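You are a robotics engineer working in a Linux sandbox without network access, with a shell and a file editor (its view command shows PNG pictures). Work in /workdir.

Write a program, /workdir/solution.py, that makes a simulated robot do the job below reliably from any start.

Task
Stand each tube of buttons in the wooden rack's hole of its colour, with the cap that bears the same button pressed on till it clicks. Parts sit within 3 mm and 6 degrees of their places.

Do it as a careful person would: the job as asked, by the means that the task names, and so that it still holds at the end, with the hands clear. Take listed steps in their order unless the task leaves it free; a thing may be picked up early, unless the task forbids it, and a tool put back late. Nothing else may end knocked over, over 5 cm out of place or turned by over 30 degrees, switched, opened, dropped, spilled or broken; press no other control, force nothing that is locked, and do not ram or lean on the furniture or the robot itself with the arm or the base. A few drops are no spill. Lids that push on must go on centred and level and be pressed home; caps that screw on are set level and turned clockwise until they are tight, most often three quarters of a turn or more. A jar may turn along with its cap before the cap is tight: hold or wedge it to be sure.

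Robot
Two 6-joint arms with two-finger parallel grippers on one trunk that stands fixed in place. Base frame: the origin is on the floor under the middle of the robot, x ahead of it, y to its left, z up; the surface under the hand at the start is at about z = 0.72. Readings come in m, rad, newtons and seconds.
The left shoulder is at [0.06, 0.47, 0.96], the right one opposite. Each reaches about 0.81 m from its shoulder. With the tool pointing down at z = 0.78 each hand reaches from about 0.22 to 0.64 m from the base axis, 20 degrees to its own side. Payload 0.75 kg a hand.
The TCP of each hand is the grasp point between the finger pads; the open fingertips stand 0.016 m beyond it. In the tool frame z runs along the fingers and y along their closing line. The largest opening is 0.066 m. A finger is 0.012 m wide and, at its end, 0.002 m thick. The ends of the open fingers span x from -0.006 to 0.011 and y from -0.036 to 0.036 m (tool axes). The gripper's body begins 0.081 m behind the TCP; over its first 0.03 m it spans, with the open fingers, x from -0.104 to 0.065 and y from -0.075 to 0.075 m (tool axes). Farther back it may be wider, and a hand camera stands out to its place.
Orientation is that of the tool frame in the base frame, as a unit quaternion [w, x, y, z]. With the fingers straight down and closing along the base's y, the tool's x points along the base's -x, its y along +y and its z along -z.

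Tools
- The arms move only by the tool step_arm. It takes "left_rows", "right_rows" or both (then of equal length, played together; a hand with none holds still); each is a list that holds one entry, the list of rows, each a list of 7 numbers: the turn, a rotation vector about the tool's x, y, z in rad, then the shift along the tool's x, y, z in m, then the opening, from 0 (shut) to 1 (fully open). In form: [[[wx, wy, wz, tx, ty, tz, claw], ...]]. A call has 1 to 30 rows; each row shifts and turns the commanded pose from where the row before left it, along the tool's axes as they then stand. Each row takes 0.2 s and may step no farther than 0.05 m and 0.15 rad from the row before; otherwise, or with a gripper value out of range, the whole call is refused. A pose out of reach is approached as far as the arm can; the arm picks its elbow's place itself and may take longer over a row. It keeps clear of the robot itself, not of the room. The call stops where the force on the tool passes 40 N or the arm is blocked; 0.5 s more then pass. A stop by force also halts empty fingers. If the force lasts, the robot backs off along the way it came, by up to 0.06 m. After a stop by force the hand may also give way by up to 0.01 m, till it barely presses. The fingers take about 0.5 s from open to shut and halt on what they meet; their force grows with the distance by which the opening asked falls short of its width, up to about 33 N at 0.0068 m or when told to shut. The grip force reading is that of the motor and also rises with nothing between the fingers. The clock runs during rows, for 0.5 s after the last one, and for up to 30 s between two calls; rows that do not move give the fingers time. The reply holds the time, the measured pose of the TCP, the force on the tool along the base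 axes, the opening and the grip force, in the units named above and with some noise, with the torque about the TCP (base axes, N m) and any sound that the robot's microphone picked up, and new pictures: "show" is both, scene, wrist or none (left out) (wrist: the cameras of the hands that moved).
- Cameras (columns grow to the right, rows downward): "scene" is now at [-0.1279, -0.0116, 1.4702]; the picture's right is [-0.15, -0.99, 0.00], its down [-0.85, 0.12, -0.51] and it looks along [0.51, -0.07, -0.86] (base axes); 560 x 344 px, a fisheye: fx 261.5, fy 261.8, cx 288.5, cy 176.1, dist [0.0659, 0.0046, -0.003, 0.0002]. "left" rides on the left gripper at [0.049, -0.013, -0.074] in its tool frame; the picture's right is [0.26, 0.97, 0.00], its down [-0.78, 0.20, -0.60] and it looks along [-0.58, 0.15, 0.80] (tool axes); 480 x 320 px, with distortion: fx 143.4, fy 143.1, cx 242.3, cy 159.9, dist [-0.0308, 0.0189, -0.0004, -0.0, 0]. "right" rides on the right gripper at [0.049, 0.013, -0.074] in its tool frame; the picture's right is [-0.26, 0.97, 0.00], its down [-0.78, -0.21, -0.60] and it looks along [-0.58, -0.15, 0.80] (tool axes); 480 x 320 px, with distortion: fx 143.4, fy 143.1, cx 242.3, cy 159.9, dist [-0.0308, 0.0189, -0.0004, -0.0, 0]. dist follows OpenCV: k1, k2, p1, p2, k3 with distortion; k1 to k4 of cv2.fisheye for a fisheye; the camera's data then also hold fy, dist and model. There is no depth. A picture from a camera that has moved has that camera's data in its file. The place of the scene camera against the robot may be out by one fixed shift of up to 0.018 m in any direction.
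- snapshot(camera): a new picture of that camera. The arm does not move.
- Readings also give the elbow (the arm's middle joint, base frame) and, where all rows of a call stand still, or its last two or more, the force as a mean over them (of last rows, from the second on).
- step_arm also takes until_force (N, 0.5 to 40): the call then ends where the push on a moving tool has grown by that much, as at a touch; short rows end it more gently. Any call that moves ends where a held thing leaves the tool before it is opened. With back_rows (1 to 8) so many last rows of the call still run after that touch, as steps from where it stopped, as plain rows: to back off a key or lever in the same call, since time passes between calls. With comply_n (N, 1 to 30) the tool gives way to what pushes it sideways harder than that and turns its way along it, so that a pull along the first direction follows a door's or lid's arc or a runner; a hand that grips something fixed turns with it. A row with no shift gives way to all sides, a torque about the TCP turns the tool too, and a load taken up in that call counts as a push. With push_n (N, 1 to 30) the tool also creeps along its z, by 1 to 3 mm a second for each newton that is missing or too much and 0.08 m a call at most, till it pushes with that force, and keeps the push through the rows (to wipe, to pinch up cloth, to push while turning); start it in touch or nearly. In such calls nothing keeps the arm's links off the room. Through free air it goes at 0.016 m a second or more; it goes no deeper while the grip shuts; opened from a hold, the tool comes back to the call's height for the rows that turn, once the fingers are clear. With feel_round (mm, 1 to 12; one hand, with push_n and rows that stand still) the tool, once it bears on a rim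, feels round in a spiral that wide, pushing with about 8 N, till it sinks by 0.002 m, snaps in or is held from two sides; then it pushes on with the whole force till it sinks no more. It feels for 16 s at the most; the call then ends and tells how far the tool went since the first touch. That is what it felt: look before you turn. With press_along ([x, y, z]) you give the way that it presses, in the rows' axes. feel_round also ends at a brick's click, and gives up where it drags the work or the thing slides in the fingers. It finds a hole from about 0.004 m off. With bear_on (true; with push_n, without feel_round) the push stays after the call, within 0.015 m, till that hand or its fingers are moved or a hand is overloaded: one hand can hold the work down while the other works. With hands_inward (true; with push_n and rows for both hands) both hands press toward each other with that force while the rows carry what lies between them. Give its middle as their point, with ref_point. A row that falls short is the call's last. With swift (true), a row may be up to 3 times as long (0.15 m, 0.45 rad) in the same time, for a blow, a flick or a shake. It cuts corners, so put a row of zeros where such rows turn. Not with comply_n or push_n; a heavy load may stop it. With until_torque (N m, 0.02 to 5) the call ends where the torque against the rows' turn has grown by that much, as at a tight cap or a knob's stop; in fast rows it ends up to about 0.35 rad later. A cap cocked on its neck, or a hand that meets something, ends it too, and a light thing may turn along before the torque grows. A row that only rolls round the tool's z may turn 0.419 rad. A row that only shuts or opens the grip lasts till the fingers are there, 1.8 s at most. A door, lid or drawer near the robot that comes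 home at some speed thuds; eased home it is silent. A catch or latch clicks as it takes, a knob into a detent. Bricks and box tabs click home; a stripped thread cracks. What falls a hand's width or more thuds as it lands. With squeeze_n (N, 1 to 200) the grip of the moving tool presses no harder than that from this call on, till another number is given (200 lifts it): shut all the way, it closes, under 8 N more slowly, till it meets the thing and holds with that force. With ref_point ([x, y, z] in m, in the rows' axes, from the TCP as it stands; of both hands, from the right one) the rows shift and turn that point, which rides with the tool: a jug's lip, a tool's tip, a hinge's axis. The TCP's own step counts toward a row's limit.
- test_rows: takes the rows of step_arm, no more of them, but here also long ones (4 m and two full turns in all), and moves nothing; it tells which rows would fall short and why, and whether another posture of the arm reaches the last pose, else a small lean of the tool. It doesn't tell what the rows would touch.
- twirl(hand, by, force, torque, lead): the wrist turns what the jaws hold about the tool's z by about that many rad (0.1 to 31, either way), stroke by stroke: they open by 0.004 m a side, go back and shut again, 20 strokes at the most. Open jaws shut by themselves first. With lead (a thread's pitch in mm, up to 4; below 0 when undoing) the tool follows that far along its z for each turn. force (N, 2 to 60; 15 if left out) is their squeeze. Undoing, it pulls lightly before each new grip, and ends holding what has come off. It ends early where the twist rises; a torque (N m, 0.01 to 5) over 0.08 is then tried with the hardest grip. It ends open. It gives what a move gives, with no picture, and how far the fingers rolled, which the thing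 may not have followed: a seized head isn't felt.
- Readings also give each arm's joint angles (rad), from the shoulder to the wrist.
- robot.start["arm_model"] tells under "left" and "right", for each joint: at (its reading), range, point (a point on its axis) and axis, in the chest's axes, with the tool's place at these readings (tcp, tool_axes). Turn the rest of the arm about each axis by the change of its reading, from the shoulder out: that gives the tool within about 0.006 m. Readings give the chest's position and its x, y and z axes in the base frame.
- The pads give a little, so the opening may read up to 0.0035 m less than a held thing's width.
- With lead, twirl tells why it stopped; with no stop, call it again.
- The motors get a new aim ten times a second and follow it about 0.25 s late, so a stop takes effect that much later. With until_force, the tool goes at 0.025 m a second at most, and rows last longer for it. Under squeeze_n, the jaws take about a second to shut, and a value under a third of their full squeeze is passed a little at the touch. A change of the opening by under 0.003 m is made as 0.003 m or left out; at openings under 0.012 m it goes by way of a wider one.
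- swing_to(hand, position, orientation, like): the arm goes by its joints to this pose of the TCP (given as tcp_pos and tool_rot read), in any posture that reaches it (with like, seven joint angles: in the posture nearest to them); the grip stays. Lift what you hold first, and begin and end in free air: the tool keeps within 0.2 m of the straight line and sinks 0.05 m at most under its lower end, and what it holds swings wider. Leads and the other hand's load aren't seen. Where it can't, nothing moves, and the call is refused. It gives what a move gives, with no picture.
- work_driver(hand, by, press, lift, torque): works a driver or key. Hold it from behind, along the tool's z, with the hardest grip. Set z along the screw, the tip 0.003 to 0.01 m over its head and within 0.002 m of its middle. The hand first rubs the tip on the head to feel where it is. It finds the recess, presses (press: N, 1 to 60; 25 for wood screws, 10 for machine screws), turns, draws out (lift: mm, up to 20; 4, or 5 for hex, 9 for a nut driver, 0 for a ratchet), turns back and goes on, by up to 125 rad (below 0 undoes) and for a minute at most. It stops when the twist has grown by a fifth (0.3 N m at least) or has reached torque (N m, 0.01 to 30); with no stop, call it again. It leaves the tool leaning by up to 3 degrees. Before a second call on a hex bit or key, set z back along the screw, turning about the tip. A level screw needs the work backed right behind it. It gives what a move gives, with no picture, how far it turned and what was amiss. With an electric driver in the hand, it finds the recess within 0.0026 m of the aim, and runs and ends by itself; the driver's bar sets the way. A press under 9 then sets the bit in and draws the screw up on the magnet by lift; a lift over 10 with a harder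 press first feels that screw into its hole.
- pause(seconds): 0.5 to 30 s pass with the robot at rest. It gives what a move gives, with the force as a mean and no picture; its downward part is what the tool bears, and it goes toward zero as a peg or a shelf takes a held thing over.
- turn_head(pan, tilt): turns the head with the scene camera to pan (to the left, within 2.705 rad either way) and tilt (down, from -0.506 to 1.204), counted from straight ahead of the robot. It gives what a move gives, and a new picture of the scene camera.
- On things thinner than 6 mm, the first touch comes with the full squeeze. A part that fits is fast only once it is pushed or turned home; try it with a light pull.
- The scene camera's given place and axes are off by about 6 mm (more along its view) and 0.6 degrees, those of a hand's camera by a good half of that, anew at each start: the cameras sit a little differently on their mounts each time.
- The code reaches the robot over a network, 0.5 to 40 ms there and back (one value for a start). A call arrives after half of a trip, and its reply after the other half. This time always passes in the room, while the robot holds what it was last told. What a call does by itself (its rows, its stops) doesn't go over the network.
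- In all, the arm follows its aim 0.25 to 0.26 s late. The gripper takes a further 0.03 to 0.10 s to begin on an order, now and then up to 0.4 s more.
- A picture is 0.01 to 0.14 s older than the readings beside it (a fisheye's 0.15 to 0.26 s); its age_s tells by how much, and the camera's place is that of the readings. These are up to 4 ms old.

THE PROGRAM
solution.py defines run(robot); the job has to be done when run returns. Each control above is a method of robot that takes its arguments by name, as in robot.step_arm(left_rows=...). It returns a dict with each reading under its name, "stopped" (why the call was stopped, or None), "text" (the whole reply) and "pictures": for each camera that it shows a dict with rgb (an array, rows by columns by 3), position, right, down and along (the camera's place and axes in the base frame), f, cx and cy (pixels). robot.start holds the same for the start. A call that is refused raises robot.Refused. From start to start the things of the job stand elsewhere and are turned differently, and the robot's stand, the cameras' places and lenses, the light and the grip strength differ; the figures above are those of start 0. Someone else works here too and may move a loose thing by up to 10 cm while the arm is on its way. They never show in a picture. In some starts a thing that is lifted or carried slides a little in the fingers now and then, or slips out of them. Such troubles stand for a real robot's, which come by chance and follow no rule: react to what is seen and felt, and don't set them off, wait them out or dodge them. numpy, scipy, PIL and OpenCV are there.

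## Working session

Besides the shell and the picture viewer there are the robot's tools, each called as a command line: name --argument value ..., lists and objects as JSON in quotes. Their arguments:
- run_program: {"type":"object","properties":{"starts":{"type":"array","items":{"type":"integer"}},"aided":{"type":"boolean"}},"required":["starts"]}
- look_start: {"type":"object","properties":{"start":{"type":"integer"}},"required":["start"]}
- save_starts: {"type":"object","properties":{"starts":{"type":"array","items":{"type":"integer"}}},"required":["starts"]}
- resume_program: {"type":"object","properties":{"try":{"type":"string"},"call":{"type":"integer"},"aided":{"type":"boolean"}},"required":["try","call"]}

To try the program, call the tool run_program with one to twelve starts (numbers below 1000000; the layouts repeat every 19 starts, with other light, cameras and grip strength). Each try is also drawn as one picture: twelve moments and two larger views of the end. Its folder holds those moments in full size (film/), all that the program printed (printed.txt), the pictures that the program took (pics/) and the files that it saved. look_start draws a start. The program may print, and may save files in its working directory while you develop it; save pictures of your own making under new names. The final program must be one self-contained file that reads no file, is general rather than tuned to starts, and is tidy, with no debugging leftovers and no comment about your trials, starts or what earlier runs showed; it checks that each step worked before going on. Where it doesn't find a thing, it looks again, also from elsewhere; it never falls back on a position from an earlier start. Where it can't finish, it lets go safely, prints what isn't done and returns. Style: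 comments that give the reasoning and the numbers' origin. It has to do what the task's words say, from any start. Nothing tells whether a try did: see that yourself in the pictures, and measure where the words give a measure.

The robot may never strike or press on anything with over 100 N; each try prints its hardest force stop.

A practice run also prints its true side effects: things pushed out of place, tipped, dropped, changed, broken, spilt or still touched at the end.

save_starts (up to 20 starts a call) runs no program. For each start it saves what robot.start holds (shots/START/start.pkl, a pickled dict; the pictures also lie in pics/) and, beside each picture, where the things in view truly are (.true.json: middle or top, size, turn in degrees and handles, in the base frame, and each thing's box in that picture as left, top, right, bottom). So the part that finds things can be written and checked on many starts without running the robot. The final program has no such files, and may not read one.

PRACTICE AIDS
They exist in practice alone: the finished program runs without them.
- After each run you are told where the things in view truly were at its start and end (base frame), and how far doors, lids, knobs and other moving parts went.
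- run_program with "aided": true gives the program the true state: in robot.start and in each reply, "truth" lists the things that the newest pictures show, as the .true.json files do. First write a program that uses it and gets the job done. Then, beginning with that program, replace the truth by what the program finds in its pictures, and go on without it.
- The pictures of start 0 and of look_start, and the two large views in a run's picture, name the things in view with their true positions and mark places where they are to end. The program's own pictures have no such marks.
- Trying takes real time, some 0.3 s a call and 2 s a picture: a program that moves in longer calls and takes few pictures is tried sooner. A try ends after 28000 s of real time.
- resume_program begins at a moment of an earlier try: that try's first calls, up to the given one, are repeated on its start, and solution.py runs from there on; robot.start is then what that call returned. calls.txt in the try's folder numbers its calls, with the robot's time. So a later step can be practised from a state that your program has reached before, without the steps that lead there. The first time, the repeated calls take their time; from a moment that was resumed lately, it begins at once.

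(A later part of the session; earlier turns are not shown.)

run_program --starts '[1,2,3,4,5,7,11,17]' --aided true

```text
start 1: the program ran to its end; ended at 696 s after 598 calls; force stops 0; side effects: none; picture: runs/012_start1/film.png
truly, at the start (base frame, m): tube rack middle [0.511, -0.019, 0.742], turned -88.0 degrees; black button tube middle [0.345, 0.034, 0.76], turned 9.0 degrees; blue button tube middle [0.477, 0.234, 0.76], turned 106.0 degrees; green button tube middle [0.417, 0.15, 0.76], turned -16.0 degrees; yellow button tube middle [0.523, 0.374, 0.76], turned -15.0 degrees; orange button tube middle [0.398, 0.216, 0.76], turned -44.0 degrees; red button tube middle [0.399, 0.038, 0.76], turned 38.0 degrees; pink button tube middle [0.413, 0.322, 0.76], turned 46.0 degrees; black button cap middle [0.403, -0.375, 0.728], turned 97.0 degrees; blue button cap middle [0.482, -0.414, 0.728], turned -3.0 degrees; green button cap middle [0.493, -0.285, 0.728], turned -2.0 degrees; yellow button cap middle [0.376, -0.08, 0.728], turned 115.0 degrees; orange button cap middle [0.339, -0.287, 0.728], turned -114.0 degrees; red button cap middle [0.541, -0.407, 0.728], turned 100.0 degrees; pink button cap middle [0.375, -0.175, 0.728], turned -46.0 degrees; thread spool middle [0.585, -0.32, 0.741], turned -90.0 degrees
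truly, at the end (base frame, m): tube rack middle [0.511, -0.019, 0.742], turned -88.0 degrees; black button tube middle [0.516, 0.137, 0.774], turned 16.0 degrees; blue button tube middle [0.518, 0.084, 0.774], turned 95.0 degrees; green button tube middle [0.519, 0.033, 0.774], turned 26.0 degrees; yellow button tube middle [0.521, -0.019, 0.774], turned -13.0 degrees; orange button tube middle [0.523, -0.071, 0.774], turned -102.0 degrees; red button tube middle [0.524, -0.123, 0.774], turned 18.0 degrees; pink button tube middle [0.526, -0.175, 0.774], turned 10.0 degrees; black button cap middle [0.516, 0.137, 0.812], turned 156.0 degrees; blue button cap middle [0.518, 0.084, 0.812], turned 49.0 degrees; green button cap middle [0.519, 0.033, 0.812], turned -9.0 degrees; yellow button cap middle [0.521, -0.019, 0.812], turned 169.0 degrees; orange button cap middle [0.523, -0.071, 0.812], turned -2.0 degrees; red button cap middle [0.524, -0.123, 0.812], turned 175.0 degrees; pink button cap middle [0.526, -0.175, 0.812], turned -42.0 degrees; thread spool middle [0.585, -0.32, 0.741], turned -90.0 degrees
truly, parts that move: scale tare button slides from 0 (shut) to 2 (open) mm: -0 at the start, -0 to -0 on the way, -0 at the end
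not done: []

start 2: the program ran to its end; ended at 557 s after 497 calls; force stops 0; side effects: none; picture: runs/012_start2/film.png
truly, at the start (base frame, m): tube rack middle [0.445, 0.02, 0.742], turned -90.0 degrees; black button tube middle [0.267, 0.17, 0.76], turned 67.0 degrees; blue button tube middle [0.342, -0.046, 0.76], turned -112.0 degrees; green button tube middle [0.466, 0.446, 0.76], turned 42.0 degrees; yellow button tube middle [0.527, 0.118, 0.76], turned -109.0 degrees; orange button tube middle [0.412, 0.263, 0.76], turned 66.0 degrees; red button tube middle [0.347, 0.297, 0.76], turned 38.0 degrees; pink button tube middle [0.346, 0.229, 0.76], turned 89.0 degrees; black button cap middle [0.347, 0.026, 0.728], turned -30.0 degrees; blue button cap middle [0.243, -0.061, 0.728], turned 61.0 degrees; green button cap middle [0.431, -0.231, 0.728], turned 89.0 degrees; yellow button cap middle [0.368, -0.241, 0.728], turned 136.0 degrees; orange button cap middle [0.525, -0.332, 0.728], turned -39.0 degrees; red button cap middle [0.358, -0.325, 0.728], turned 146.0 degrees; pink button cap middle [0.311, -0.16, 0.728], turned -37.0 degrees; sorting tub middle [0.585, 0.37, 0.74], turned -6.0 degrees
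truly, at the end (base frame, m): tube rack middle [0.445, 0.02, 0.742], turned -90.0 degrees; black button tube middle [0.455, 0.176, 0.774], turned 55.0 degrees; blue button tube middle [0.455, 0.123, 0.774], turned -92.0 degrees; green button tube middle [0.455, 0.072, 0.774], turned -66.0 degrees; yellow button tube middle [0.455, 0.019, 0.774], turned -121.0 degrees; orange button tube middle [0.454, -0.032, 0.774], turned 74.0 degrees; red button tube middle [0.455, -0.085, 0.774], turned 89.0 degrees; pink button tube middle [0.455, -0.136, 0.774], turned 51.0 degrees; black button cap middle [0.455, 0.176, 0.812], turned -23.0 degrees; blue button cap middle [0.455, 0.123, 0.812], turned 124.0 degrees; green button cap middle [0.455, 0.072, 0.812], turned 95.0 degrees; yellow button cap middle [0.455, 0.019, 0.812], turned -115.0 degrees; orange button cap middle [0.454, -0.032, 0.812], turned -23.0 degrees; red button cap middle [0.455, -0.085, 0.812], turned 119.0 degrees; pink button cap middle [0.455, -0.136, 0.812], turned -34.0 degrees; thread spool middle [0.535, -0.27, 0.741], turned -90.0 degrees
truly, parts that move: scale tare button slides from 0 (shut) to 2 (open) mm: -0 at the start, -0 to -0 on the way, -0 at the end
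not done: []

start 3: the program ran to its end; ended at 715 s after 593 calls; force stops 0; side effects: none; picture: runs/012_start3/film.png
truly, at the start (base frame, m): tube rack middle [0.56, -0.078, 0.742], turned -94.0 degrees; black button tube middle [0.463, 0.099, 0.76], turned -22.0 degrees; blue button tube middle [0.41, 0.064, 0.76], turned -99.0 degrees; green button tube middle [0.445, 0.006, 0.76], turned 167.0 degrees; yellow button tube middle [0.471, 0.308, 0.76], turned 16.0 degrees; orange button tube middle [0.588, 0.161, 0.76], turned -64.0 degrees; red button tube middle [0.407, 0.167, 0.76], turned -32.0 degrees; pink button tube middle [0.464, 0.227, 0.76], turned -116.0 degrees; black button cap middle [0.43, -0.397, 0.728], turned 9.0 degrees; blue button cap middle [0.378, -0.039, 0.728], turned -147.0 degrees; green button cap middle [0.539, -0.391, 0.728], turned -140.0 degrees; yellow button cap middle [0.401, -0.192, 0.728], turned 2.0 degrees; orange button cap middle [0.462, -0.329, 0.728], turned -179.0 degrees; red button cap middle [0.493, -0.467, 0.728], turned 124.0 degrees; pink button cap middle [0.431, -0.253, 0.728], turned -170.0 degrees; sorting tub lid middle [0.685, 0.125, 0.723], turned -6.0 degrees
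truly, at the end (base frame, m): tube rack middle [0.56, -0.078, 0.742], turned -94.0 degrees; black button tube middle [0.581, 0.077, 0.774], turned 44.0 degrees; blue button tube middle [0.577, 0.026, 0.774], turned -106.0 degrees; green button tube middle [0.573, -0.027, 0.774], turned 126.0 degrees; yellow button tube middle [0.569, -0.079, 0.774], turned -126.0 degrees; orange button tube middle [0.566, -0.13, 0.774], turned -144.0 degrees; red button tube middle [0.563, -0.182, 0.774], turned -61.0 degrees; pink button tube middle [0.557, -0.235, 0.774], turned 170.0 degrees; black button cap middle [0.581, 0.077, 0.812], turned 9.0 degrees; blue button cap middle [0.577, 0.026, 0.812], turned 155.0 degrees; green button cap middle [0.573, -0.027, 0.812], turned -123.0 degrees; yellow button cap middle [0.569, -0.079, 0.812], turned -45.0 degrees; orange button cap middle [0.566, -0.13, 0.812], turned 179.0 degrees; red button cap middle [0.563, -0.182, 0.812], turned 155.0 degrees; pink button cap middle [0.557, -0.235, 0.812], turned -159.0 degrees; thread spool middle [0.635, -0.37, 0.741], turned -90.0 degrees
truly, parts that move: scale tare button slides from 0 (shut) to 2 (open) mm: -0 at the start, -0 to -0 on the way, -0 at the end
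not done: []

start 4: the program ran to its end; ended at 776 s after 659 calls; force stops 0; side effects: none; picture: runs/012_start4/film.png
truly, at the start (base frame, m): tube rack middle [0.506, -0.015, 0.742], turned -93.0 degrees; black button tube middle [0.55, 0.279, 0.76], turned 31.0 degrees; blue button tube middle [0.48, 0.327, 0.76], turned 173.0 degrees; green button tube middle [0.32, 0.013, 0.76], turned 63.0 degrees; yellow button tube middle [0.334, 0.295, 0.76], turned 10.0 degrees; orange button tube middle [0.394, -0.084, 0.76], turned -139.0 degrees; red button tube middle [0.482, 0.264, 0.76], turned 136.0 degrees; pink button tube middle [0.467, 0.397, 0.76], turned -171.0 degrees; black button cap middle [0.427, -0.347, 0.728], turned -36.0 degrees; blue button cap middle [0.466, -0.416, 0.728], turned -50.0 degrees; green button cap middle [0.345, -0.404, 0.728], turned -51.0 degrees; yellow button cap middle [0.352, 0.116, 0.728], turned -52.0 degrees; orange button cap middle [0.432, -0.265, 0.728], turned 50.0 degrees; red button cap middle [0.37, -0.179, 0.728], turned -38.0 degrees; pink button cap middle [0.329, -0.258, 0.728], turned -137.0 degrees; thread spool middle [0.57, -0.26, 0.741], turned -90.0 degrees
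truly, at the end (base frame, m): tube rack middle [0.506, -0.015, 0.742], turned -93.0 degrees; black button tube middle [0.524, 0.14, 0.774], turned 16.0 degrees; blue button tube middle [0.521, 0.087, 0.774], turned 151.0 degrees; green button tube middle [0.519, 0.036, 0.774], turned 35.0 degrees; yellow button tube middle [0.516, -0.016, 0.774], turned -25.0 degrees; orange button tube middle [0.513, -0.068, 0.774], turned -117.0 degrees; red button tube middle [0.51, -0.12, 0.774], turned 96.0 degrees; pink button tube middle [0.507, -0.171, 0.774], turned 108.0 degrees; black button cap middle [0.524, 0.14, 0.812], turned 14.0 degrees; blue button cap middle [0.521, 0.087, 0.812], turned -5.0 degrees; green button cap middle [0.519, 0.036, 0.812], turned -34.0 degrees; yellow button cap middle [0.516, -0.016, 0.812], turned -71.0 degrees; orange button cap middle [0.513, -0.068, 0.812], turned 32.0 degrees; red button cap middle [0.51, -0.12, 0.812], turned -73.0 degrees; pink button cap middle [0.507, -0.171, 0.812], turned -112.0 degrees; thread spool middle [0.585, -0.32, 0.741], turned -90.0 degrees
truly, parts that move: scale tare button slides from 0 (shut) to 2 (open) mm: -0 at the start, -0 to -0 on the way, -0 at the end
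not done: []

start 5: the program ran to its end; ended at 686 s after 591 calls; force stops 0; side effects: none; picture: runs/012_start5/film.png
truly, at the start (base frame, m): tube rack middle [0.538, 0.017, 0.742], turned -89.0 degrees; black button tube middle [0.45, 0.294, 0.76], turned 61.0 degrees; blue button tube middle [0.38, 0.387, 0.76], turned -13.0 degrees; green button tube middle [0.363, -0.13, 0.76], turned 11.0 degrees; yellow button tube middle [0.428, 0.152, 0.76], turned 109.0 degrees; orange button tube middle [0.466, 0.351, 0.76], turned 176.0 degrees; red button tube middle [0.364, -0.075, 0.76], turned 85.0 degrees; pink button tube middle [0.557, 0.387, 0.76], turned -162.0 degrees; black button cap middle [0.381, -0.294, 0.728], turned 23.0 degrees; blue button cap middle [0.419, 0.007, 0.728], turned -159.0 degrees; green button cap middle [0.606, -0.336, 0.728], turned 178.0 degrees; yellow button cap middle [0.429, -0.069, 0.728], turned -96.0 degrees; orange button cap middle [0.469, -0.342, 0.728], turned 101.0 degrees; red button cap middle [0.531, -0.222, 0.728], turned -150.0 degrees; pink button cap middle [0.467, -0.25, 0.728], turned 101.0 degrees; thread spool middle [0.62, -0.21, 0.741], turned -90.0 degrees
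truly, at the end (base frame, m): tube rack middle [0.538, 0.017, 0.742], turned -89.0 degrees; black button tube middle [0.545, 0.173, 0.774], turned 9.0 degrees; blue button tube middle [0.546, 0.121, 0.774], turned -139.0 degrees; green button tube middle [0.547, 0.07, 0.774], turned -9.0 degrees; yellow button tube middle [0.548, 0.018, 0.774], turned 61.0 degrees; orange button tube middle [0.549, -0.034, 0.774], turned 24.0 degrees; red button tube middle [0.551, -0.086, 0.774], turned 26.0 degrees; pink button tube middle [0.551, -0.139, 0.774], turned 143.0 degrees; black button cap middle [0.545, 0.173, 0.812], turned 56.0 degrees; blue button cap middle [0.546, 0.121, 0.812], turned -157.0 degrees; green button cap middle [0.547, 0.07, 0.812], turned -156.0 degrees; yellow button cap middle [0.548, 0.018, 0.812], turned -129.0 degrees; orange button cap middle [0.549, -0.034, 0.812], turned 96.0 degrees; red button cap middle [0.551, -0.086, 0.812], turned -141.0 degrees; pink button cap middle [0.551, -0.139, 0.812], turned 165.0 degrees; thread spool middle [0.635, -0.27, 0.741], turned -90.0 degrees
truly, parts that move: scale tare button slides from 0 (shut) to 2 (open) mm: -0 at the start, -0 to -0 on the way, -0 at the end
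not done: []

start 7: the program ran to its end; ended at 705 s after 610 calls; force stops 0; side effects: none; picture: runs/012_start7/film.png
truly, at the start (base frame, m): tube rack middle [0.508, -0.026, 0.742], turned -91.0 degrees; black button tube middle [0.386, -0.059, 0.76], turned 41.0 degrees; blue button tube middle [0.375, 0.074, 0.76], turned 88.0 degrees; green button tube middle [0.431, 0.043, 0.76], turned 4.0 degrees; yellow button tube middle [0.399, 0.258, 0.76], turned -113.0 degrees; orange button tube middle [0.307, -0.045, 0.76], turned -159.0 degrees; red button tube middle [0.436, 0.337, 0.76], turned 78.0 degrees; pink button tube middle [0.495, 0.25, 0.76], turned 91.0 degrees; black button cap middle [0.547, -0.4, 0.728], turned 44.0 degrees; blue button cap middle [0.39, -0.402, 0.728], turned 160.0 degrees; green button cap middle [0.406, -0.253, 0.728], turned -171.0 degrees; yellow button cap middle [0.34, 0.174, 0.728], turned 92.0 degrees; orange button cap middle [0.473, -0.302, 0.728], turned -9.0 degrees; red button cap middle [0.474, -0.384, 0.728], turned -111.0 degrees; pink button cap middle [0.337, -0.202, 0.728], turned -43.0 degrees; thread spool middle [0.57, -0.26, 0.741], turned -90.0 degrees
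truly, at the end (base frame, m): tube rack middle [0.508, -0.026, 0.742], turned -91.0 degrees; black button tube middle [0.52, 0.129, 0.774], turned 50.0 degrees; blue button tube middle [0.519, 0.077, 0.774], turned 129.0 degrees; green button tube middle [0.518, 0.025, 0.774], turned 10.0 degrees; yellow button tube middle [0.518, -0.027, 0.774], turned -99.0 degrees; orange button tube middle [0.517, -0.078, 0.774], turned -149.0 degrees; red button tube middle [0.515, -0.131, 0.774], turned 81.0 degrees; pink button tube middle [0.515, -0.182, 0.774], turned 40.0 degrees; black button cap middle [0.52, 0.129, 0.812], turned 97.0 degrees; blue button cap middle [0.519, 0.077, 0.812], turned -165.0 degrees; green button cap middle [0.518, 0.025, 0.812], turned -85.0 degrees; yellow button cap middle [0.518, -0.027, 0.812], turned 114.0 degrees; orange button cap middle [0.517, -0.078, 0.812], turned 100.0 degrees; red button cap middle [0.515, -0.131, 0.812], turned -27.0 degrees; pink button cap middle [0.515, -0.182, 0.812], turned -22.0 degrees; thread spool middle [0.585, -0.32, 0.741], turned -90.0 degrees
truly, parts that move: scale tare button slides from 0 (shut) to 2 (open) mm: -0 at the start, -0 to -0 on the way, -0 at the end
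not done: []

start 11: the program ran to its end; ended at 492 s after 451 calls; force stops 0; side effects: none; picture: runs/012_start11/film.png
truly, at the start (base frame, m): tube rack middle [0.391, 0.121, 0.742], turned -89.0 degrees; black button tube middle [0.243, 0.288, 0.76], turned 67.0 degrees; blue button tube middle [0.362, 0.483, 0.76], turned 31.0 degrees; green button tube middle [0.3, 0.297, 0.76], turned -130.0 degrees; yellow button tube middle [0.393, 0.544, 0.76], turned 122.0 degrees; orange button tube middle [0.306, 0.355, 0.76], turned 177.0 degrees; red button tube middle [0.308, 0.126, 0.76], turned 131.0 degrees; pink button tube middle [0.247, 0.356, 0.76], turned -88.0 degrees; black button cap middle [0.244, 0.086, 0.728], turned -68.0 degrees; blue button cap middle [0.27, 0.203, 0.728], turned 37.0 degrees; green button cap middle [0.47, -0.008, 0.728], turned -96.0 degrees; yellow button cap middle [0.304, -0.088, 0.728], turned -42.0 degrees; orange button cap middle [0.236, -0.168, 0.728], turned 38.0 degrees; red button cap middle [0.28, -0.011, 0.728], turned 103.0 degrees; pink button cap middle [0.292, -0.236, 0.728], turned 20.0 degrees; sorting tub lid middle [0.535, 0.325, 0.723], turned -6.0 degrees
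truly, at the end (base frame, m): tube rack middle [0.391, 0.121, 0.742], turned -89.0 degrees; black button tube middle [0.398, 0.277, 0.774], turned 36.0 degrees; blue button tube middle [0.399, 0.226, 0.774], turned -8.0 degrees; green button tube middle [0.4, 0.174, 0.774], turned -135.0 degrees; yellow button tube middle [0.401, 0.122, 0.774], turned 64.0 degrees; orange button tube middle [0.402, 0.068, 0.774], turned 136.0 degrees; red button tube middle [0.403, 0.017, 0.774], turned 146.0 degrees; pink button tube middle [0.404, -0.035, 0.774], turned -53.0 degrees; black button cap middle [0.398, 0.277, 0.812], turned 28.0 degrees; blue button cap middle [0.399, 0.226, 0.812], turned 67.0 degrees; yellow button cap middle [0.401, 0.122, 0.812], turned -51.0 degrees; orange button cap middle [0.402, 0.068, 0.812], turned -24.0 degrees; red button cap middle [0.403, 0.017, 0.812], turned 131.0 degrees; pink button cap middle [0.404, -0.035, 0.812], turned -49.0 degrees; sorting tub middle [0.535, 0.47, 0.74], turned -6.0 degrees; sorting tub lid middle [0.535, 0.325, 0.723], turned -6.0 degrees
truly, parts that move: scale tare button slides from 0 (shut) to 2 (open) mm: -0 at the start, -0 to -0 on the way, -0 at the end
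not done: ['green cap']

start 17: the program ran to its end; ended at 737 s after 641 calls; force stops 0; side effects: none; picture: runs/012_start17/film.png
truly, at the start (base frame, m): tube rack middle [0.534, 0.036, 0.742], turned -91.0 degrees; black button tube middle [0.451, 0.203, 0.76], turned 169.0 degrees; blue button tube middle [0.507, 0.438, 0.76], turned -10.0 degrees; green button tube middle [0.632, 0.1, 0.76], turned 168.0 degrees; yellow button tube middle [0.504, 0.361, 0.76], turned -90.0 degrees; orange button tube middle [0.423, 0.291, 0.76], turned -121.0 degrees; red button tube middle [0.412, 0.081, 0.76], turned 35.0 degrees; pink button tube middle [0.598, 0.363, 0.76], turned 92.0 degrees; black button cap middle [0.384, -0.159, 0.728], turned -90.0 degrees; blue button cap middle [0.424, -0.3, 0.728], turned -172.0 degrees; green button cap middle [0.447, -0.151, 0.728], turned 147.0 degrees; yellow button cap middle [0.378, 0.005, 0.728], turned 147.0 degrees; orange button cap middle [0.563, -0.256, 0.728], turned 111.0 degrees; red button cap middle [0.494, -0.345, 0.728], turned 126.0 degrees; pink button cap middle [0.442, -0.01, 0.728], turned -167.0 degrees; thread spool middle [0.62, -0.21, 0.741], turned -90.0 degrees
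truly, at the end (base frame, m): tube rack middle [0.534, 0.036, 0.742], turned -91.0 degrees; black button tube middle [0.547, 0.191, 0.774], turned 174.0 degrees; blue button tube middle [0.546, 0.139, 0.774], turned -132.0 degrees; green button tube middle [0.545, 0.087, 0.774], turned 147.0 degrees; yellow button tube middle [0.544, 0.036, 0.774], turned -42.0 degrees; orange button tube middle [0.544, -0.016, 0.774], turned -169.0 degrees; red button tube middle [0.542, -0.068, 0.774], turned -10.0 degrees; pink button tube middle [0.541, -0.121, 0.774], turned 39.0 degrees; black button cap middle [0.547, 0.191, 0.812], turned -63.0 degrees; blue button cap middle [0.546, 0.139, 0.812], turned -160.0 degrees; green button cap middle [0.545, 0.087, 0.812], turned 162.0 degrees; yellow button cap middle [0.544, 0.036, 0.812], turned -169.0 degrees; orange button cap middle [0.544, -0.016, 0.812], turned 103.0 degrees; red button cap middle [0.542, -0.068, 0.812], turned -120.0 degrees; pink button cap middle [0.541, -0.121, 0.812], turned 179.0 degrees; thread spool middle [0.635, -0.27, 0.741], turned -90.0 degrees
truly, parts that move: scale tare button slides from 0 (shut) to 2 (open) mm: -0 at the start, -0 to -0 on the way, -0 at the end
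not done: []
```

```bash
cd /workdir; python3 dev/s1.py 012
```

```text
runs/012_start1/dbg.txt
[32]blaT l0.3: h... | [55]greT l0.5: h..... | [81]redT r0.4: h... | [115]bluT l0.5: h... | [144]oraT l0.8: h..... | [173]pinT l0.2>: | [196]pinT r0.3: SEEN pinktube[0.331,0.036,0.76]0was[0.3307,0.0348] h.... | [231]yelT l0.3>: | [257]yelT r0.5: SEEN yellowtube[0.344,0.075,0.76]0was[0.3445,0.0726] h... | [288]pinC r0.1: h..... TOPppS18.6 | [329]redC r0.2: h.......ppS19.2 | [361]yelC r0.5: h...ppppS24.7 | [393]oraC r0.4: h.... TOPppS18.0 | [428]greC r0.6: h... TOPppS16.9 | [469]bluC r0.1>: HELD[0.3,0.5,-2.6]1 HELD[0.2,-0.1,-4.0]2 | [489]bluC l0.4: SEEN bluecap[0.363,-0.042,0.728]0was[0.3636,-0.0435] h......pppppS26.1 | [523]blaC r0>: SEEN blackcap[0.494,-0.359,0.728]0was[0.403,-0.375] !!moved | [535]blaC r0.1>: | [554]blaC l0.3: SEEN blackcap[0.334,-0.006,0.728]0was[0.3333,-0.0052] h.... TOPppppS24.6
runs/012_start11/dbg.txt
[32]redT l0.2: h.. | [56]yelT l0.1: h... | [83]bluT l0: h..... | [111]blaT l0: h.... | [136]greT l0: h... | [161]oraT l0: h... | [185]pinT l0.4: h.. | [211]redC l0.2: h....ppppS22.5 | [245]yelC l0.4: h.......pppppS24.5 | [281]bluC l-0.1: h.....ppppppS28.3 | [315]blaC l0.4: h...... TOPppS13.7 | [360]pinC r0.4: h.... TOPppS18.4 | [403]oraC r0.6: h...... TOPppppppS28.4
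runs/012_start17/dbg.txt
[32]blaT l0.2: h... | [60]bluT l0.3: h.... | [87]yelT l0.6: h.... | [115]redT r0.6: h... | [142]pinT l0.2>: | [167]pinT r0.5: SEEN pinktube[0.358,0.08,0.76]0was[0.3567,0.0793] h..... | [201]greT l0.6: h...... | [229]oraT l0.8: h... | [258]yelC l0.5: h....ppppS17.7 | [290]pinC r0.4: h...... h....... TOPppS16.8 | [348]oraC r0.6: h.... TOPppppS24.1 | [397]redC r0.4: h....pppS14.6 | [433]blaC r0.1>: | [454]blaC l0.3: SEEN blackcap[0.353,-0.042,0.728]0was[0.3527,-0.0411] h...... TOPppppppS32.9 | [502]greC r0.2>: | [524]greC l0.4: SEEN greencap[0.399,-0.041,0.728]0was[0.3994,-0.0403] h....... h...... TOPppppppS31.0 | [586]bluC r0.1>: | [608]bluC l0.3: SEEN bluecap[0.354,-0.038,0.728]0was[0.3532,-0.0389] h....pppppS21.9
runs/012_start2/dbg.txt
[32]bluT l0.3: h.... | [58]yelT l0.3: h... | [81]blaT l0.1: h... | [105]greT l0.2: h... | [130]redT l0.7: h... | [158]oraT l0.5: h.. | [183]pinT l0.1>: | [203]pinT r0.2: SEEN pinktube[0.268,0.02,0.76]0was[0.2672,0.0204] h... | [229]pinC r0.1: h.... TOPpppS20.4 | [268]oraC r0.3: h.... TOPppS19.1 | [308]redC r0.2: h....ppppS23.2 | [340]blaC l0.2: h....... TOPpppS18.0 | [385]bluC l0.5: h....ppppppS23.3 | [417]yelC r0.5: h.....pppppS27.4 | [455]greC r0.6: h... TOPpppS21.0
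runs/012_start3/dbg.txt
[32]blaT l0.6: h... | [54]greT r0.7: h... | [82]oraT l0.5>: | [106]oraT r0.5: SEEN orangetube[0.459,-0.03,0.76]0was[0.4589,-0.0316] h.... | [133]pinT l0.3>: | [155]pinT r0.4: SEEN pinktube[0.434,0.01,0.76]0was[0.4331,0.0107] h...... | [183]redT l0.5>: | [205]redT r0.4: SEEN redtube[0.46,-0.03,0.76]0was[0.4592,-0.0305] h.... | [233]bluT l0.8: h... | [258]yelT l0.2>: HELD[-1.3,2.8,-0.7]1 | [277]yelT r0.8: SEEN yellowtube[0.393,0.056,0.76]0was[0.3913,0.0568] h... | [303]pinC r0.1: h...... TOPpppppS32.0 | [346]redC r0.2: h.....pppS18.7 | [379]yelC r0.5: h...ppppppS29.2 | [409]oraC r0.5: HELD[-2.1,1.6,0.8]0 h..... TOPpS14.0 | [446]bluC l0.7: h....pppS15.2 | [478]blaC r0.1>: HELD[3.0,1.1,-0.1]1 | [500]blaC l0.5: SEEN blackcap[0.4,-0.047,0.728]0was[0.3997,-0.0476] h..... TOPpppS17.8 | [544]greC r0.6: HELD[-2.9,0.3,0.3]0 HELD[2.2,1.2,-1.2]1 h... TOPpppppS28.6
runs/012_start4/dbg.txt
[32]blaT l0.3: h...... | [66]greT l0.5: h..... | [93]oraT r0.4: h.... | [120]bluT l0.4: h....... | [156]redT l0.2>: | [178]redT r0.3: SEEN redtube[0.329,0.036,0.76]0was[0.3295,0.0353] h..... | [209]pinT l0.2>: HELD[-0.2,2.3,-1.0]1 | [235]pinT r0.3: SEEN pinktube[0.333,0.033,0.76]0was[0.3316,0.0328] h..... | [263]yelT l0.1>: | [286]yelT r0.5: SEEN yellowtube[0.371,0.033,0.76]0was[0.3713,0.0314] h.... | [317]redC r0.2: h..ppppS22.6 | [345]pinC r0: h.... TOPpppS25.8 | [383]yelC r0.6: h...ppppppS26.9 | [420]oraC r0.4: h.... TOPppppS23.0 | [462]blaC r0.1>: | [481]blaC l0.3: SEEN blackcap[0.342,-0.046,0.728]0was[0.3414,-0.0451] h..... TOPppppS24.8 | [524]bluC r0.1>: HELD[1.5,2.1,-1.0]0 | [545]bluC l0.4: SEEN bluecap[0.386,-0.048,0.728]0was[0.3861,-0.0481] SEEN bluecap[0.363,0.025,0.728]0was[0.386,-0.048] !!moved | [556]bluC l0.3: h....pppppS27.5 | [592]greC r-0.1>: | [615]greC l0.4: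 SEEN greencap[0.341,-0.046,0.728]0was[0.3408,-0.0455] h.... TOPpppppS26.9
runs/012_start5/dbg.txt
[32]blaT l0.3: h... | [60]yelT l0.6: h.... | [88]bluT l0.4: h... | [115]redT r0.5: h... | [139]greT l0.6: h... | [164]pinT l0.2>: | [186]pinT r0.4: SEEN pinktube[0.359,0.052,0.76]0was[0.3582,0.0505] h...... | [217]oraT l0.2>: | [243]oraT r0.8: SEEN orangetube[0.416,0.094,0.76]0was[0.4151,0.0939] h.... | [269]pinC r0.3: h....... TOPpppppS25.8 | [315]bluC l0.3: h....pppS16.1 | [346]yelC l0.6: h.....pppS19.0 | [378]redC r0.5: h.....ppppppS24.2 | [414]oraC r0.5: h...... TOPppppS22.3 | [461]blaC r0>: | [482]blaC l0.4: SEEN blackcap[0.392,-0.047,0.728]0was[0.3915,-0.0468] h.... TOPppppS21.7 | [526]greC r0.2>: | [550]greC l0.4: SEEN greencap[0.391,-0.048,0.728]0was[0.3916,-0.0462] h..... TOPppppS25.6
runs/012_start7/dbg.txt
[32]bluT l0.4: h... | [54]blaT l0.5: h....... h....... h........ h... | [111]oraT r0.4: h... | [135]greT r0.7: h... | [158]pinT l0.3>: | [180]pinT r0.3: SEEN pinktube[0.375,-0.004,0.76]0was[0.3737,-0.0036] h....... | [208]redT l0.2>: | [233]redT r0.4: SEEN redtube[0.361,0.034,0.76]0was[0.3608,0.0351] h..... | [258]yelT l0.2>: | [281]yelT r0.5: SEEN yellowtube[0.406,0.035,0.76]0was[0.4057,0.0352] HELD[-0.7,-1.9,-1.7]0 h.. | [305]redC r0.2: h....pppS14.0 | [334]pinC r0.1: SEEN pinkcap[0.416,-0.142,0.728]0was[0.337,-0.202] !!moved | [345]pinC r0.2: h.... TOPppppS25.5 | [381]oraC r0.4: h.... TOPpppppS26.6 | [421]greC r0.6: h.... TOPppppppS33.8 | [463]yelC r0.7: h...ppppppS24.6 | [496]blaC r0.2>: | [521]blaC l0.3: SEEN blackcap[0.377,-0.001,0.728]0was[0.3763,-0.0019] h.... TOPppS16.4 | [558]bluC r0>: | [579]bluC l0.4: SEEN bluecap[0.345,-0.044,0.728]0was[0.3434,-0.0441] h...ppS16.0
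```

```bash
cd /workdir && ls -la . src dev runs | head -100 && cat src/10_base.py
```

```text
.:
total 92
drwxr-xr-x 10 agent agent  4096 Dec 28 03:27 .
drwxr-xr-x 22 root  root   4096 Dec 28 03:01 ..
drwxr-xr-x  2 agent agent  4096 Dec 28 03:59 __pycache__
drwxr-xr-x  2 agent agent  4096 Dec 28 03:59 dev
drwxr-xr-x  2 agent agent  4096 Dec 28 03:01 pics
drwxr-xr-x 21 agent agent  4096 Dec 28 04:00 runs
drwxr-xr-x 21 agent agent  4096 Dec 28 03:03 shots
-rw-r--r--  1 agent agent 50786 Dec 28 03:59 solution.py
drwxr-xr-x  2 agent agent  4096 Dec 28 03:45 src
drwxr-xr-x  3 agent agent  4096 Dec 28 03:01 start0
drwxr-xr-x  2 agent agent  4096 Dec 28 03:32 view

dev:
total 55356
drwxr-xr-x  2 agent agent     4096 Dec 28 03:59 .
drwxr-xr-x 10 agent agent     4096 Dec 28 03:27 ..
-rw-r--r--  1 agent agent    62222 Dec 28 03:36 D.pkl
-rw-r--r--  1 agent agent 28217748 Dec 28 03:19 V2.pkl
-rw-r--r--  1 agent agent 28225637 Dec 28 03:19 V2b.pkl
-rw-r--r--  1 agent agent      641 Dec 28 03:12 a1.py
-rw-r--r--  1 agent agent     1598 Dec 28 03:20 a10.py
-rw-r--r--  1 agent agent      785 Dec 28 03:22 a11.py
-rw-r--r--  1 agent agent      790 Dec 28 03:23 a12.py
-rw-r--r--  1 agent agent     2606 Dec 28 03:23 a13.py
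-rw-r--r--  1 agent agent      737 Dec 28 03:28 a14.py
-rw-r--r--  1 agent agent     1059 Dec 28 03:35 a15.py
-rw-r--r--  1 agent agent      979 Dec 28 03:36 a16.py
-rw-r--r--  1 agent agent      568 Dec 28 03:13 a2.py
-rw-r--r--  1 agent agent     1565 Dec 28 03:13 a3.py
-rw-r--r--  1 agent agent      898 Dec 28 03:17 a4.py
-rw-r--r--  1 agent agent     1152 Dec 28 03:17 a5.py
-rw-r--r--  1 agent agent      839 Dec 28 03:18 a6.py
-rw-r--r--  1 agent agent      504 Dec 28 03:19 a7.py
-rw-r--r--  1 agent agent     2077 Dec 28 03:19 a8.py
-rw-r--r--  1 agent agent     2827 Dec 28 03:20 a9.py
-rw-r--r--  1 agent agent      935 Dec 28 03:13 cam.py
-rw-r--r--  1 agent agent     1260 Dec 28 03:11 e1.py
-rw-r--r--  1 agent agent     1823 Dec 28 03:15 e2.py
-rw-r--r--  1 agent agent      748 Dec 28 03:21 e3.py
-rw-r--r--  1 agent agent      766 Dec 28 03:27 e4.py
-rw-r--r--  1 agent agent     3328 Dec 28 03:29 e5.py
-rw-r--r--  1 agent agent      495 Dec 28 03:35 e6.py
-rw-r--r--  1 agent agent     3901 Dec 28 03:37 e7.py
-rw-r--r--  1 agent agent      826 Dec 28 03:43 e8.py
-rw-r--r--  1 agent agent     1127 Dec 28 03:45 hook.py
-rw-r--r--  1 agent agent     1144 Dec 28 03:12 kin.py
-rw-r--r--  1 agent agent     2253 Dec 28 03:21 lib0.py
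-rwxr-xr-x  1 agent agent      157 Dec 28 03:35 mk.sh
-rwxr-xr-x  1 agent agent      180 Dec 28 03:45 mkt.sh
-rw-r--r--  1 agent agent     1312 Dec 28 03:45 p1.py
-rw-r--r--  1 agent agent     1293 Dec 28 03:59 s1.py
-rw-r--r--  1 agent agent      812 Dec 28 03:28 show.py
-rw-r--r--  1 agent agent     4178 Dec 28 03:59 sight_truth.py
-rw-r--r--  1 agent agent     4350 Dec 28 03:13 trk.py
-rw-r--r--  1 agent agent     3376 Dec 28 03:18 trk2.py
-rw-r--r--  1 agent agent     2067 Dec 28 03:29 xcommon.py

runs:
total 84
drwxr-xr-x 21 agent agent 4096 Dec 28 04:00 .
drwxr-xr-x 10 agent agent 4096 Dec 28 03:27 ..
drwxr-xr-x  3 agent agent 4096 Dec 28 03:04 002_start1
drwxr-xr-x  4 agent agent 4096 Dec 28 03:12 003_start0
drwxr-xr-x  4 agent agent 4096 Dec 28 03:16 004_start2
drwxr-xr-x  4 agent agent 4096 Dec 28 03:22 005_start3
drwxr-xr-x  4 agent agent 4096 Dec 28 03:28 006_start0
drwxr-xr-x  4 agent agent 4096 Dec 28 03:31 007_start0
drwxr-xr-x  4 agent agent 4096 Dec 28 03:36 008_start0
drwxr-xr-x  4 agent agent 4096 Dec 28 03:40 009_start0
drwxr-xr-x  4 agent agent 4096 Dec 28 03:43 010_start10
drwxr-xr-x  4 agent agent 4096 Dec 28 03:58 011_start0
drwxr-xr-x  4 agent agent 4096 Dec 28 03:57 011_start10
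drwxr-xr-x  4 agent agent 4096 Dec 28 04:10 012_start1
drwxr-xr-x  4 agent agent 4096 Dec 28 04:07 012_start11
drwxr-xr-x  4 agent agent 4096 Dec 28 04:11 012_start17
drwxr-xr-x  4 agent agent 4096 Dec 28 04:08 012_start2
drwxr-xr-x  4 agent agent 4096 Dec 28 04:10 012_start3
drwxr-xr-x  4 agent agent 4096 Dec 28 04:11 012_start4
drwxr-xr-x  4 agent agent 4096 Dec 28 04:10 012_start5
drwxr-xr-x  4 agent agent 4096 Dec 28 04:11 012_start7

src:
total 64
drwxr-xr-x  2 agent agent  4096 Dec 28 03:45 .
drwxr-xr-x 10 agent agent  4096 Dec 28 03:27 ..
-rw-r--r--  1 agent agent  5812 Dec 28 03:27 10_base.py
-rw-r--r--  1 agent agent 11573 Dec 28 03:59 20_arm.py
-rw-r--r--  1 agent agent 11509 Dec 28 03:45 30_rack.py
-rw-r--r--  1 agent agent  4286 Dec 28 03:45 50_plan.py
-rw-r--r--  1 agent agent 12301 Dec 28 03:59 60_job.py
import cv2
import numpy as np
from scipy.optimize import linear_sum_assignment
from scipy.spatial.transform import Rotation

# ------------------------------------------------------------------ the things
# Sizes in metres, measured on the things themselves.
TABLE = 0.72
RACK_HALF = np.array([0.190, 0.042])
RACK_TOP = TABLE + 0.044
HOLE_U = (np.arange(7) - 3) * 0.052     # along the rack, from its middle
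HOLE_V = 0.0098                         # across it, away from the label
HOLE_R = 0.0163
TUBE_R, TUBE_H = 0.015, 0.080
CAP_R, CAP_H = 0.0185, 0.016
COLOURS = ("black", "blue", "green", "yellow", "orange", "red", "pink")
UP = np.array([0.0, 0.0, 1.0])


class Trouble(Exception):
    """A step did not work out; the message says what was seen or felt."""


# -------------------------------------------------------------------- geometry
def rot(v):
    """Rotation matrix of a rotation vector."""
    return cv2.Rodrigues(np.array(v, float))[0]


def rotvec(R):
    return Rotation.from_matrix(R).as_rotvec()


def unit(v):
    return v / (np.linalg.norm(v, axis=-1, keepdims=True) + 1e-12)


def norm(v):
    return float(np.linalg.norm(v))


def at(xy, z):
    return np.array([xy[0], xy[1], z])


def tool_axes(heading, lean):
    """Fingers down, leaning towards `heading`, closing level; the camera is behind."""
    return rot([0, 0, heading]) @ rot([0, -lean, 0]) @ np.diag([-1.0, 1.0, -1.0])


def slopes(f, n):
    """Value and Jacobian of f at the origin of n variables."""
    f0 = f(np.zeros(n))
    return f0, np.array([(f(e) - f0) / 1e-6 for e in np.eye(n) * 1e-6]).T


def sample(image, uv, how=cv2.INTER_LINEAR):
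    uv = uv.astype(np.float32)
    return cv2.remap(image, uv[..., 0], uv[..., 1], how, borderMode=cv2.BORDER_REPLICATE)


class View:
    """A picture, its lens, and the place `c` and axes `R` it was taken from."""

    def __init__(self, picture):
        self.lens = picture
        self.rgb = picture["rgb"].astype(np.float32)
        self.c = np.array(picture["position"], float)
        axes = np.array([picture["right"], picture["down"], picture["along"]]).T
        self.R = Rotation.from_matrix(axes).as_matrix()
        self.free = np.ones(self.rgb.shape[:2], bool)   # pixels that the robot does not hide

    def pixels(self, Y):
        """Pixels of points in the camera's axes; far outside for those out of sight."""
        p, d = self.lens, self.lens["dist"]
        z = np.maximum(Y[..., 2], 1e-4)
        x, y = np.clip(Y[..., 0] / z, -20, 20), np.clip(Y[..., 1] / z, -20, 20)
        r2 = x * x + y * y + 1e-12
        if p["model"] == "fisheye":
            t = np.arctan(np.sqrt(r2))
            t2 = t * t
            s = t * (1 + t2 * (d[0] + t2 * (d[1] + t2 * (d[2] + t2 * d[3])))) / np.sqrt(r2)
            u, v = x * s, y * s
        else:
            k = np.minimum(r2, 5.0)     # the polynomial holds only as far as the corners
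            s = 1 + k * (d[0] + k * (d[1] + k * d[4]))
            u = x * s + 2 * d[2] * x * y + d[3] * (r2 + 2 * x * x)
            v = y * s + 2 * d[3] * x * y + d[2] * (r2 + 2 * y * y)
        return np.stack([p["f"] * u + p["cx"], p["fy"] * v + p["cy"]], -1)

    def project(self, X):
        return self.pixels((X - self.c) @ self.R)

    def sees(self, uv, border=3):
        h, w = self.free.shape
        u, v = uv[..., 0], uv[..., 1]
        inside = (u > border) & (u < w - 1 - border) & (v > border) & (v < h - 1 - border)
        return inside & self.free[np.clip(v + .5, 0, h - 1).astype(int), np.clip(u + .5, 0, w - 1).astype(int)]

    def hide(self, X, margin=3):
        """Mark the outline of a convex body with corners X as hidden."""
        Y = (X - self.c) @ self.R
        if Y[:, 2].max() < 0.005:
            return
        Y[:, 2] = np.maximum(Y[:, 2], 0.005)
        hull = cv2.convexHull(np.int32(np.clip(self.pixels(Y), -4000, 4000)))
        mask = np.zeros(self.free.shape, np.uint8)
        cv2.fillConvexPoly(mask, hull, 1)
        if margin:
            cv2.polylines(mask, [hull], True, 1, 2 * margin)
        self.free &= mask == 0


def find_edges(view, uv, n, reach, level):
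    """Strongest rise of `level(colours)` along the normals n, within `reach` pixels of uv.

    Gives the edge points, their contrast and whether they lie inside the stretch searched."""
    s = np.arange(-reach - 1, reach + 1.01, 0.25)
    line = uv[:, None] + s[:, None] * n[:, None]
    side = (n[:, ::-1] * [1, -1])[:, None]
    f = level(sum(sample(view.rgb, line + k * side, cv2.INTER_CUBIC) for k in (-1, 0, 1)) / 3)
    rise, s = f[:, 6:] - f[:, :-6], s[3:-3]     # over 1.5 pixels, about the lens's blur
    k = np.clip((rise * np.exp(-0.5 * (s / (1.5 * reach)) ** 2)).argmax(1), 1, len(s) - 2)
    a, b, c = (rise[np.arange(len(k)), k + j] for j in (-1, 0, 1))
    d = s[k] + 0.25 * np.clip(0.5 * (a - c) / np.minimum(a - 2 * b + c, -1e-6), -1, 1)
    return uv + d[:, None] * n, b, np.abs(d) < reach


def normals(project, X, T, N):
    """Pixels of outline points X with tangents T, the picture's normals on the side of N,
    and how many pixels a millimetre along N makes."""
    uv = project(X)
    t = unit(project(X + 1e-4 * T) - uv)
    n = t[:, ::-1] * [1, -1]
    scale = ((project(X + 1e-4 * N) - uv) * n).sum(1) * 10
    return uv, n * np.sign(scale)[:, None], np.abs(scale)


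def robust_fit(misses, y, prior, soft, noise):
    """Gauss-Newton on pixel misses (Cauchy, `soft` pixels) with a zero-mean prior (information).

    Gives the parameters, the information that the pixels alone hold, and the misses."""
    for _ in range(3):
        r, J = slopes(lambda e: misses(y + e), len(y))
        w = 1 / (1 + (r / soft) ** 2) / noise ** 2
        info = J.T @ (J * w[:, None])
        y = y - np.linalg.solve(info + prior, J.T @ (w * r) + prior @ y)
    return y, info, misses(y)
```

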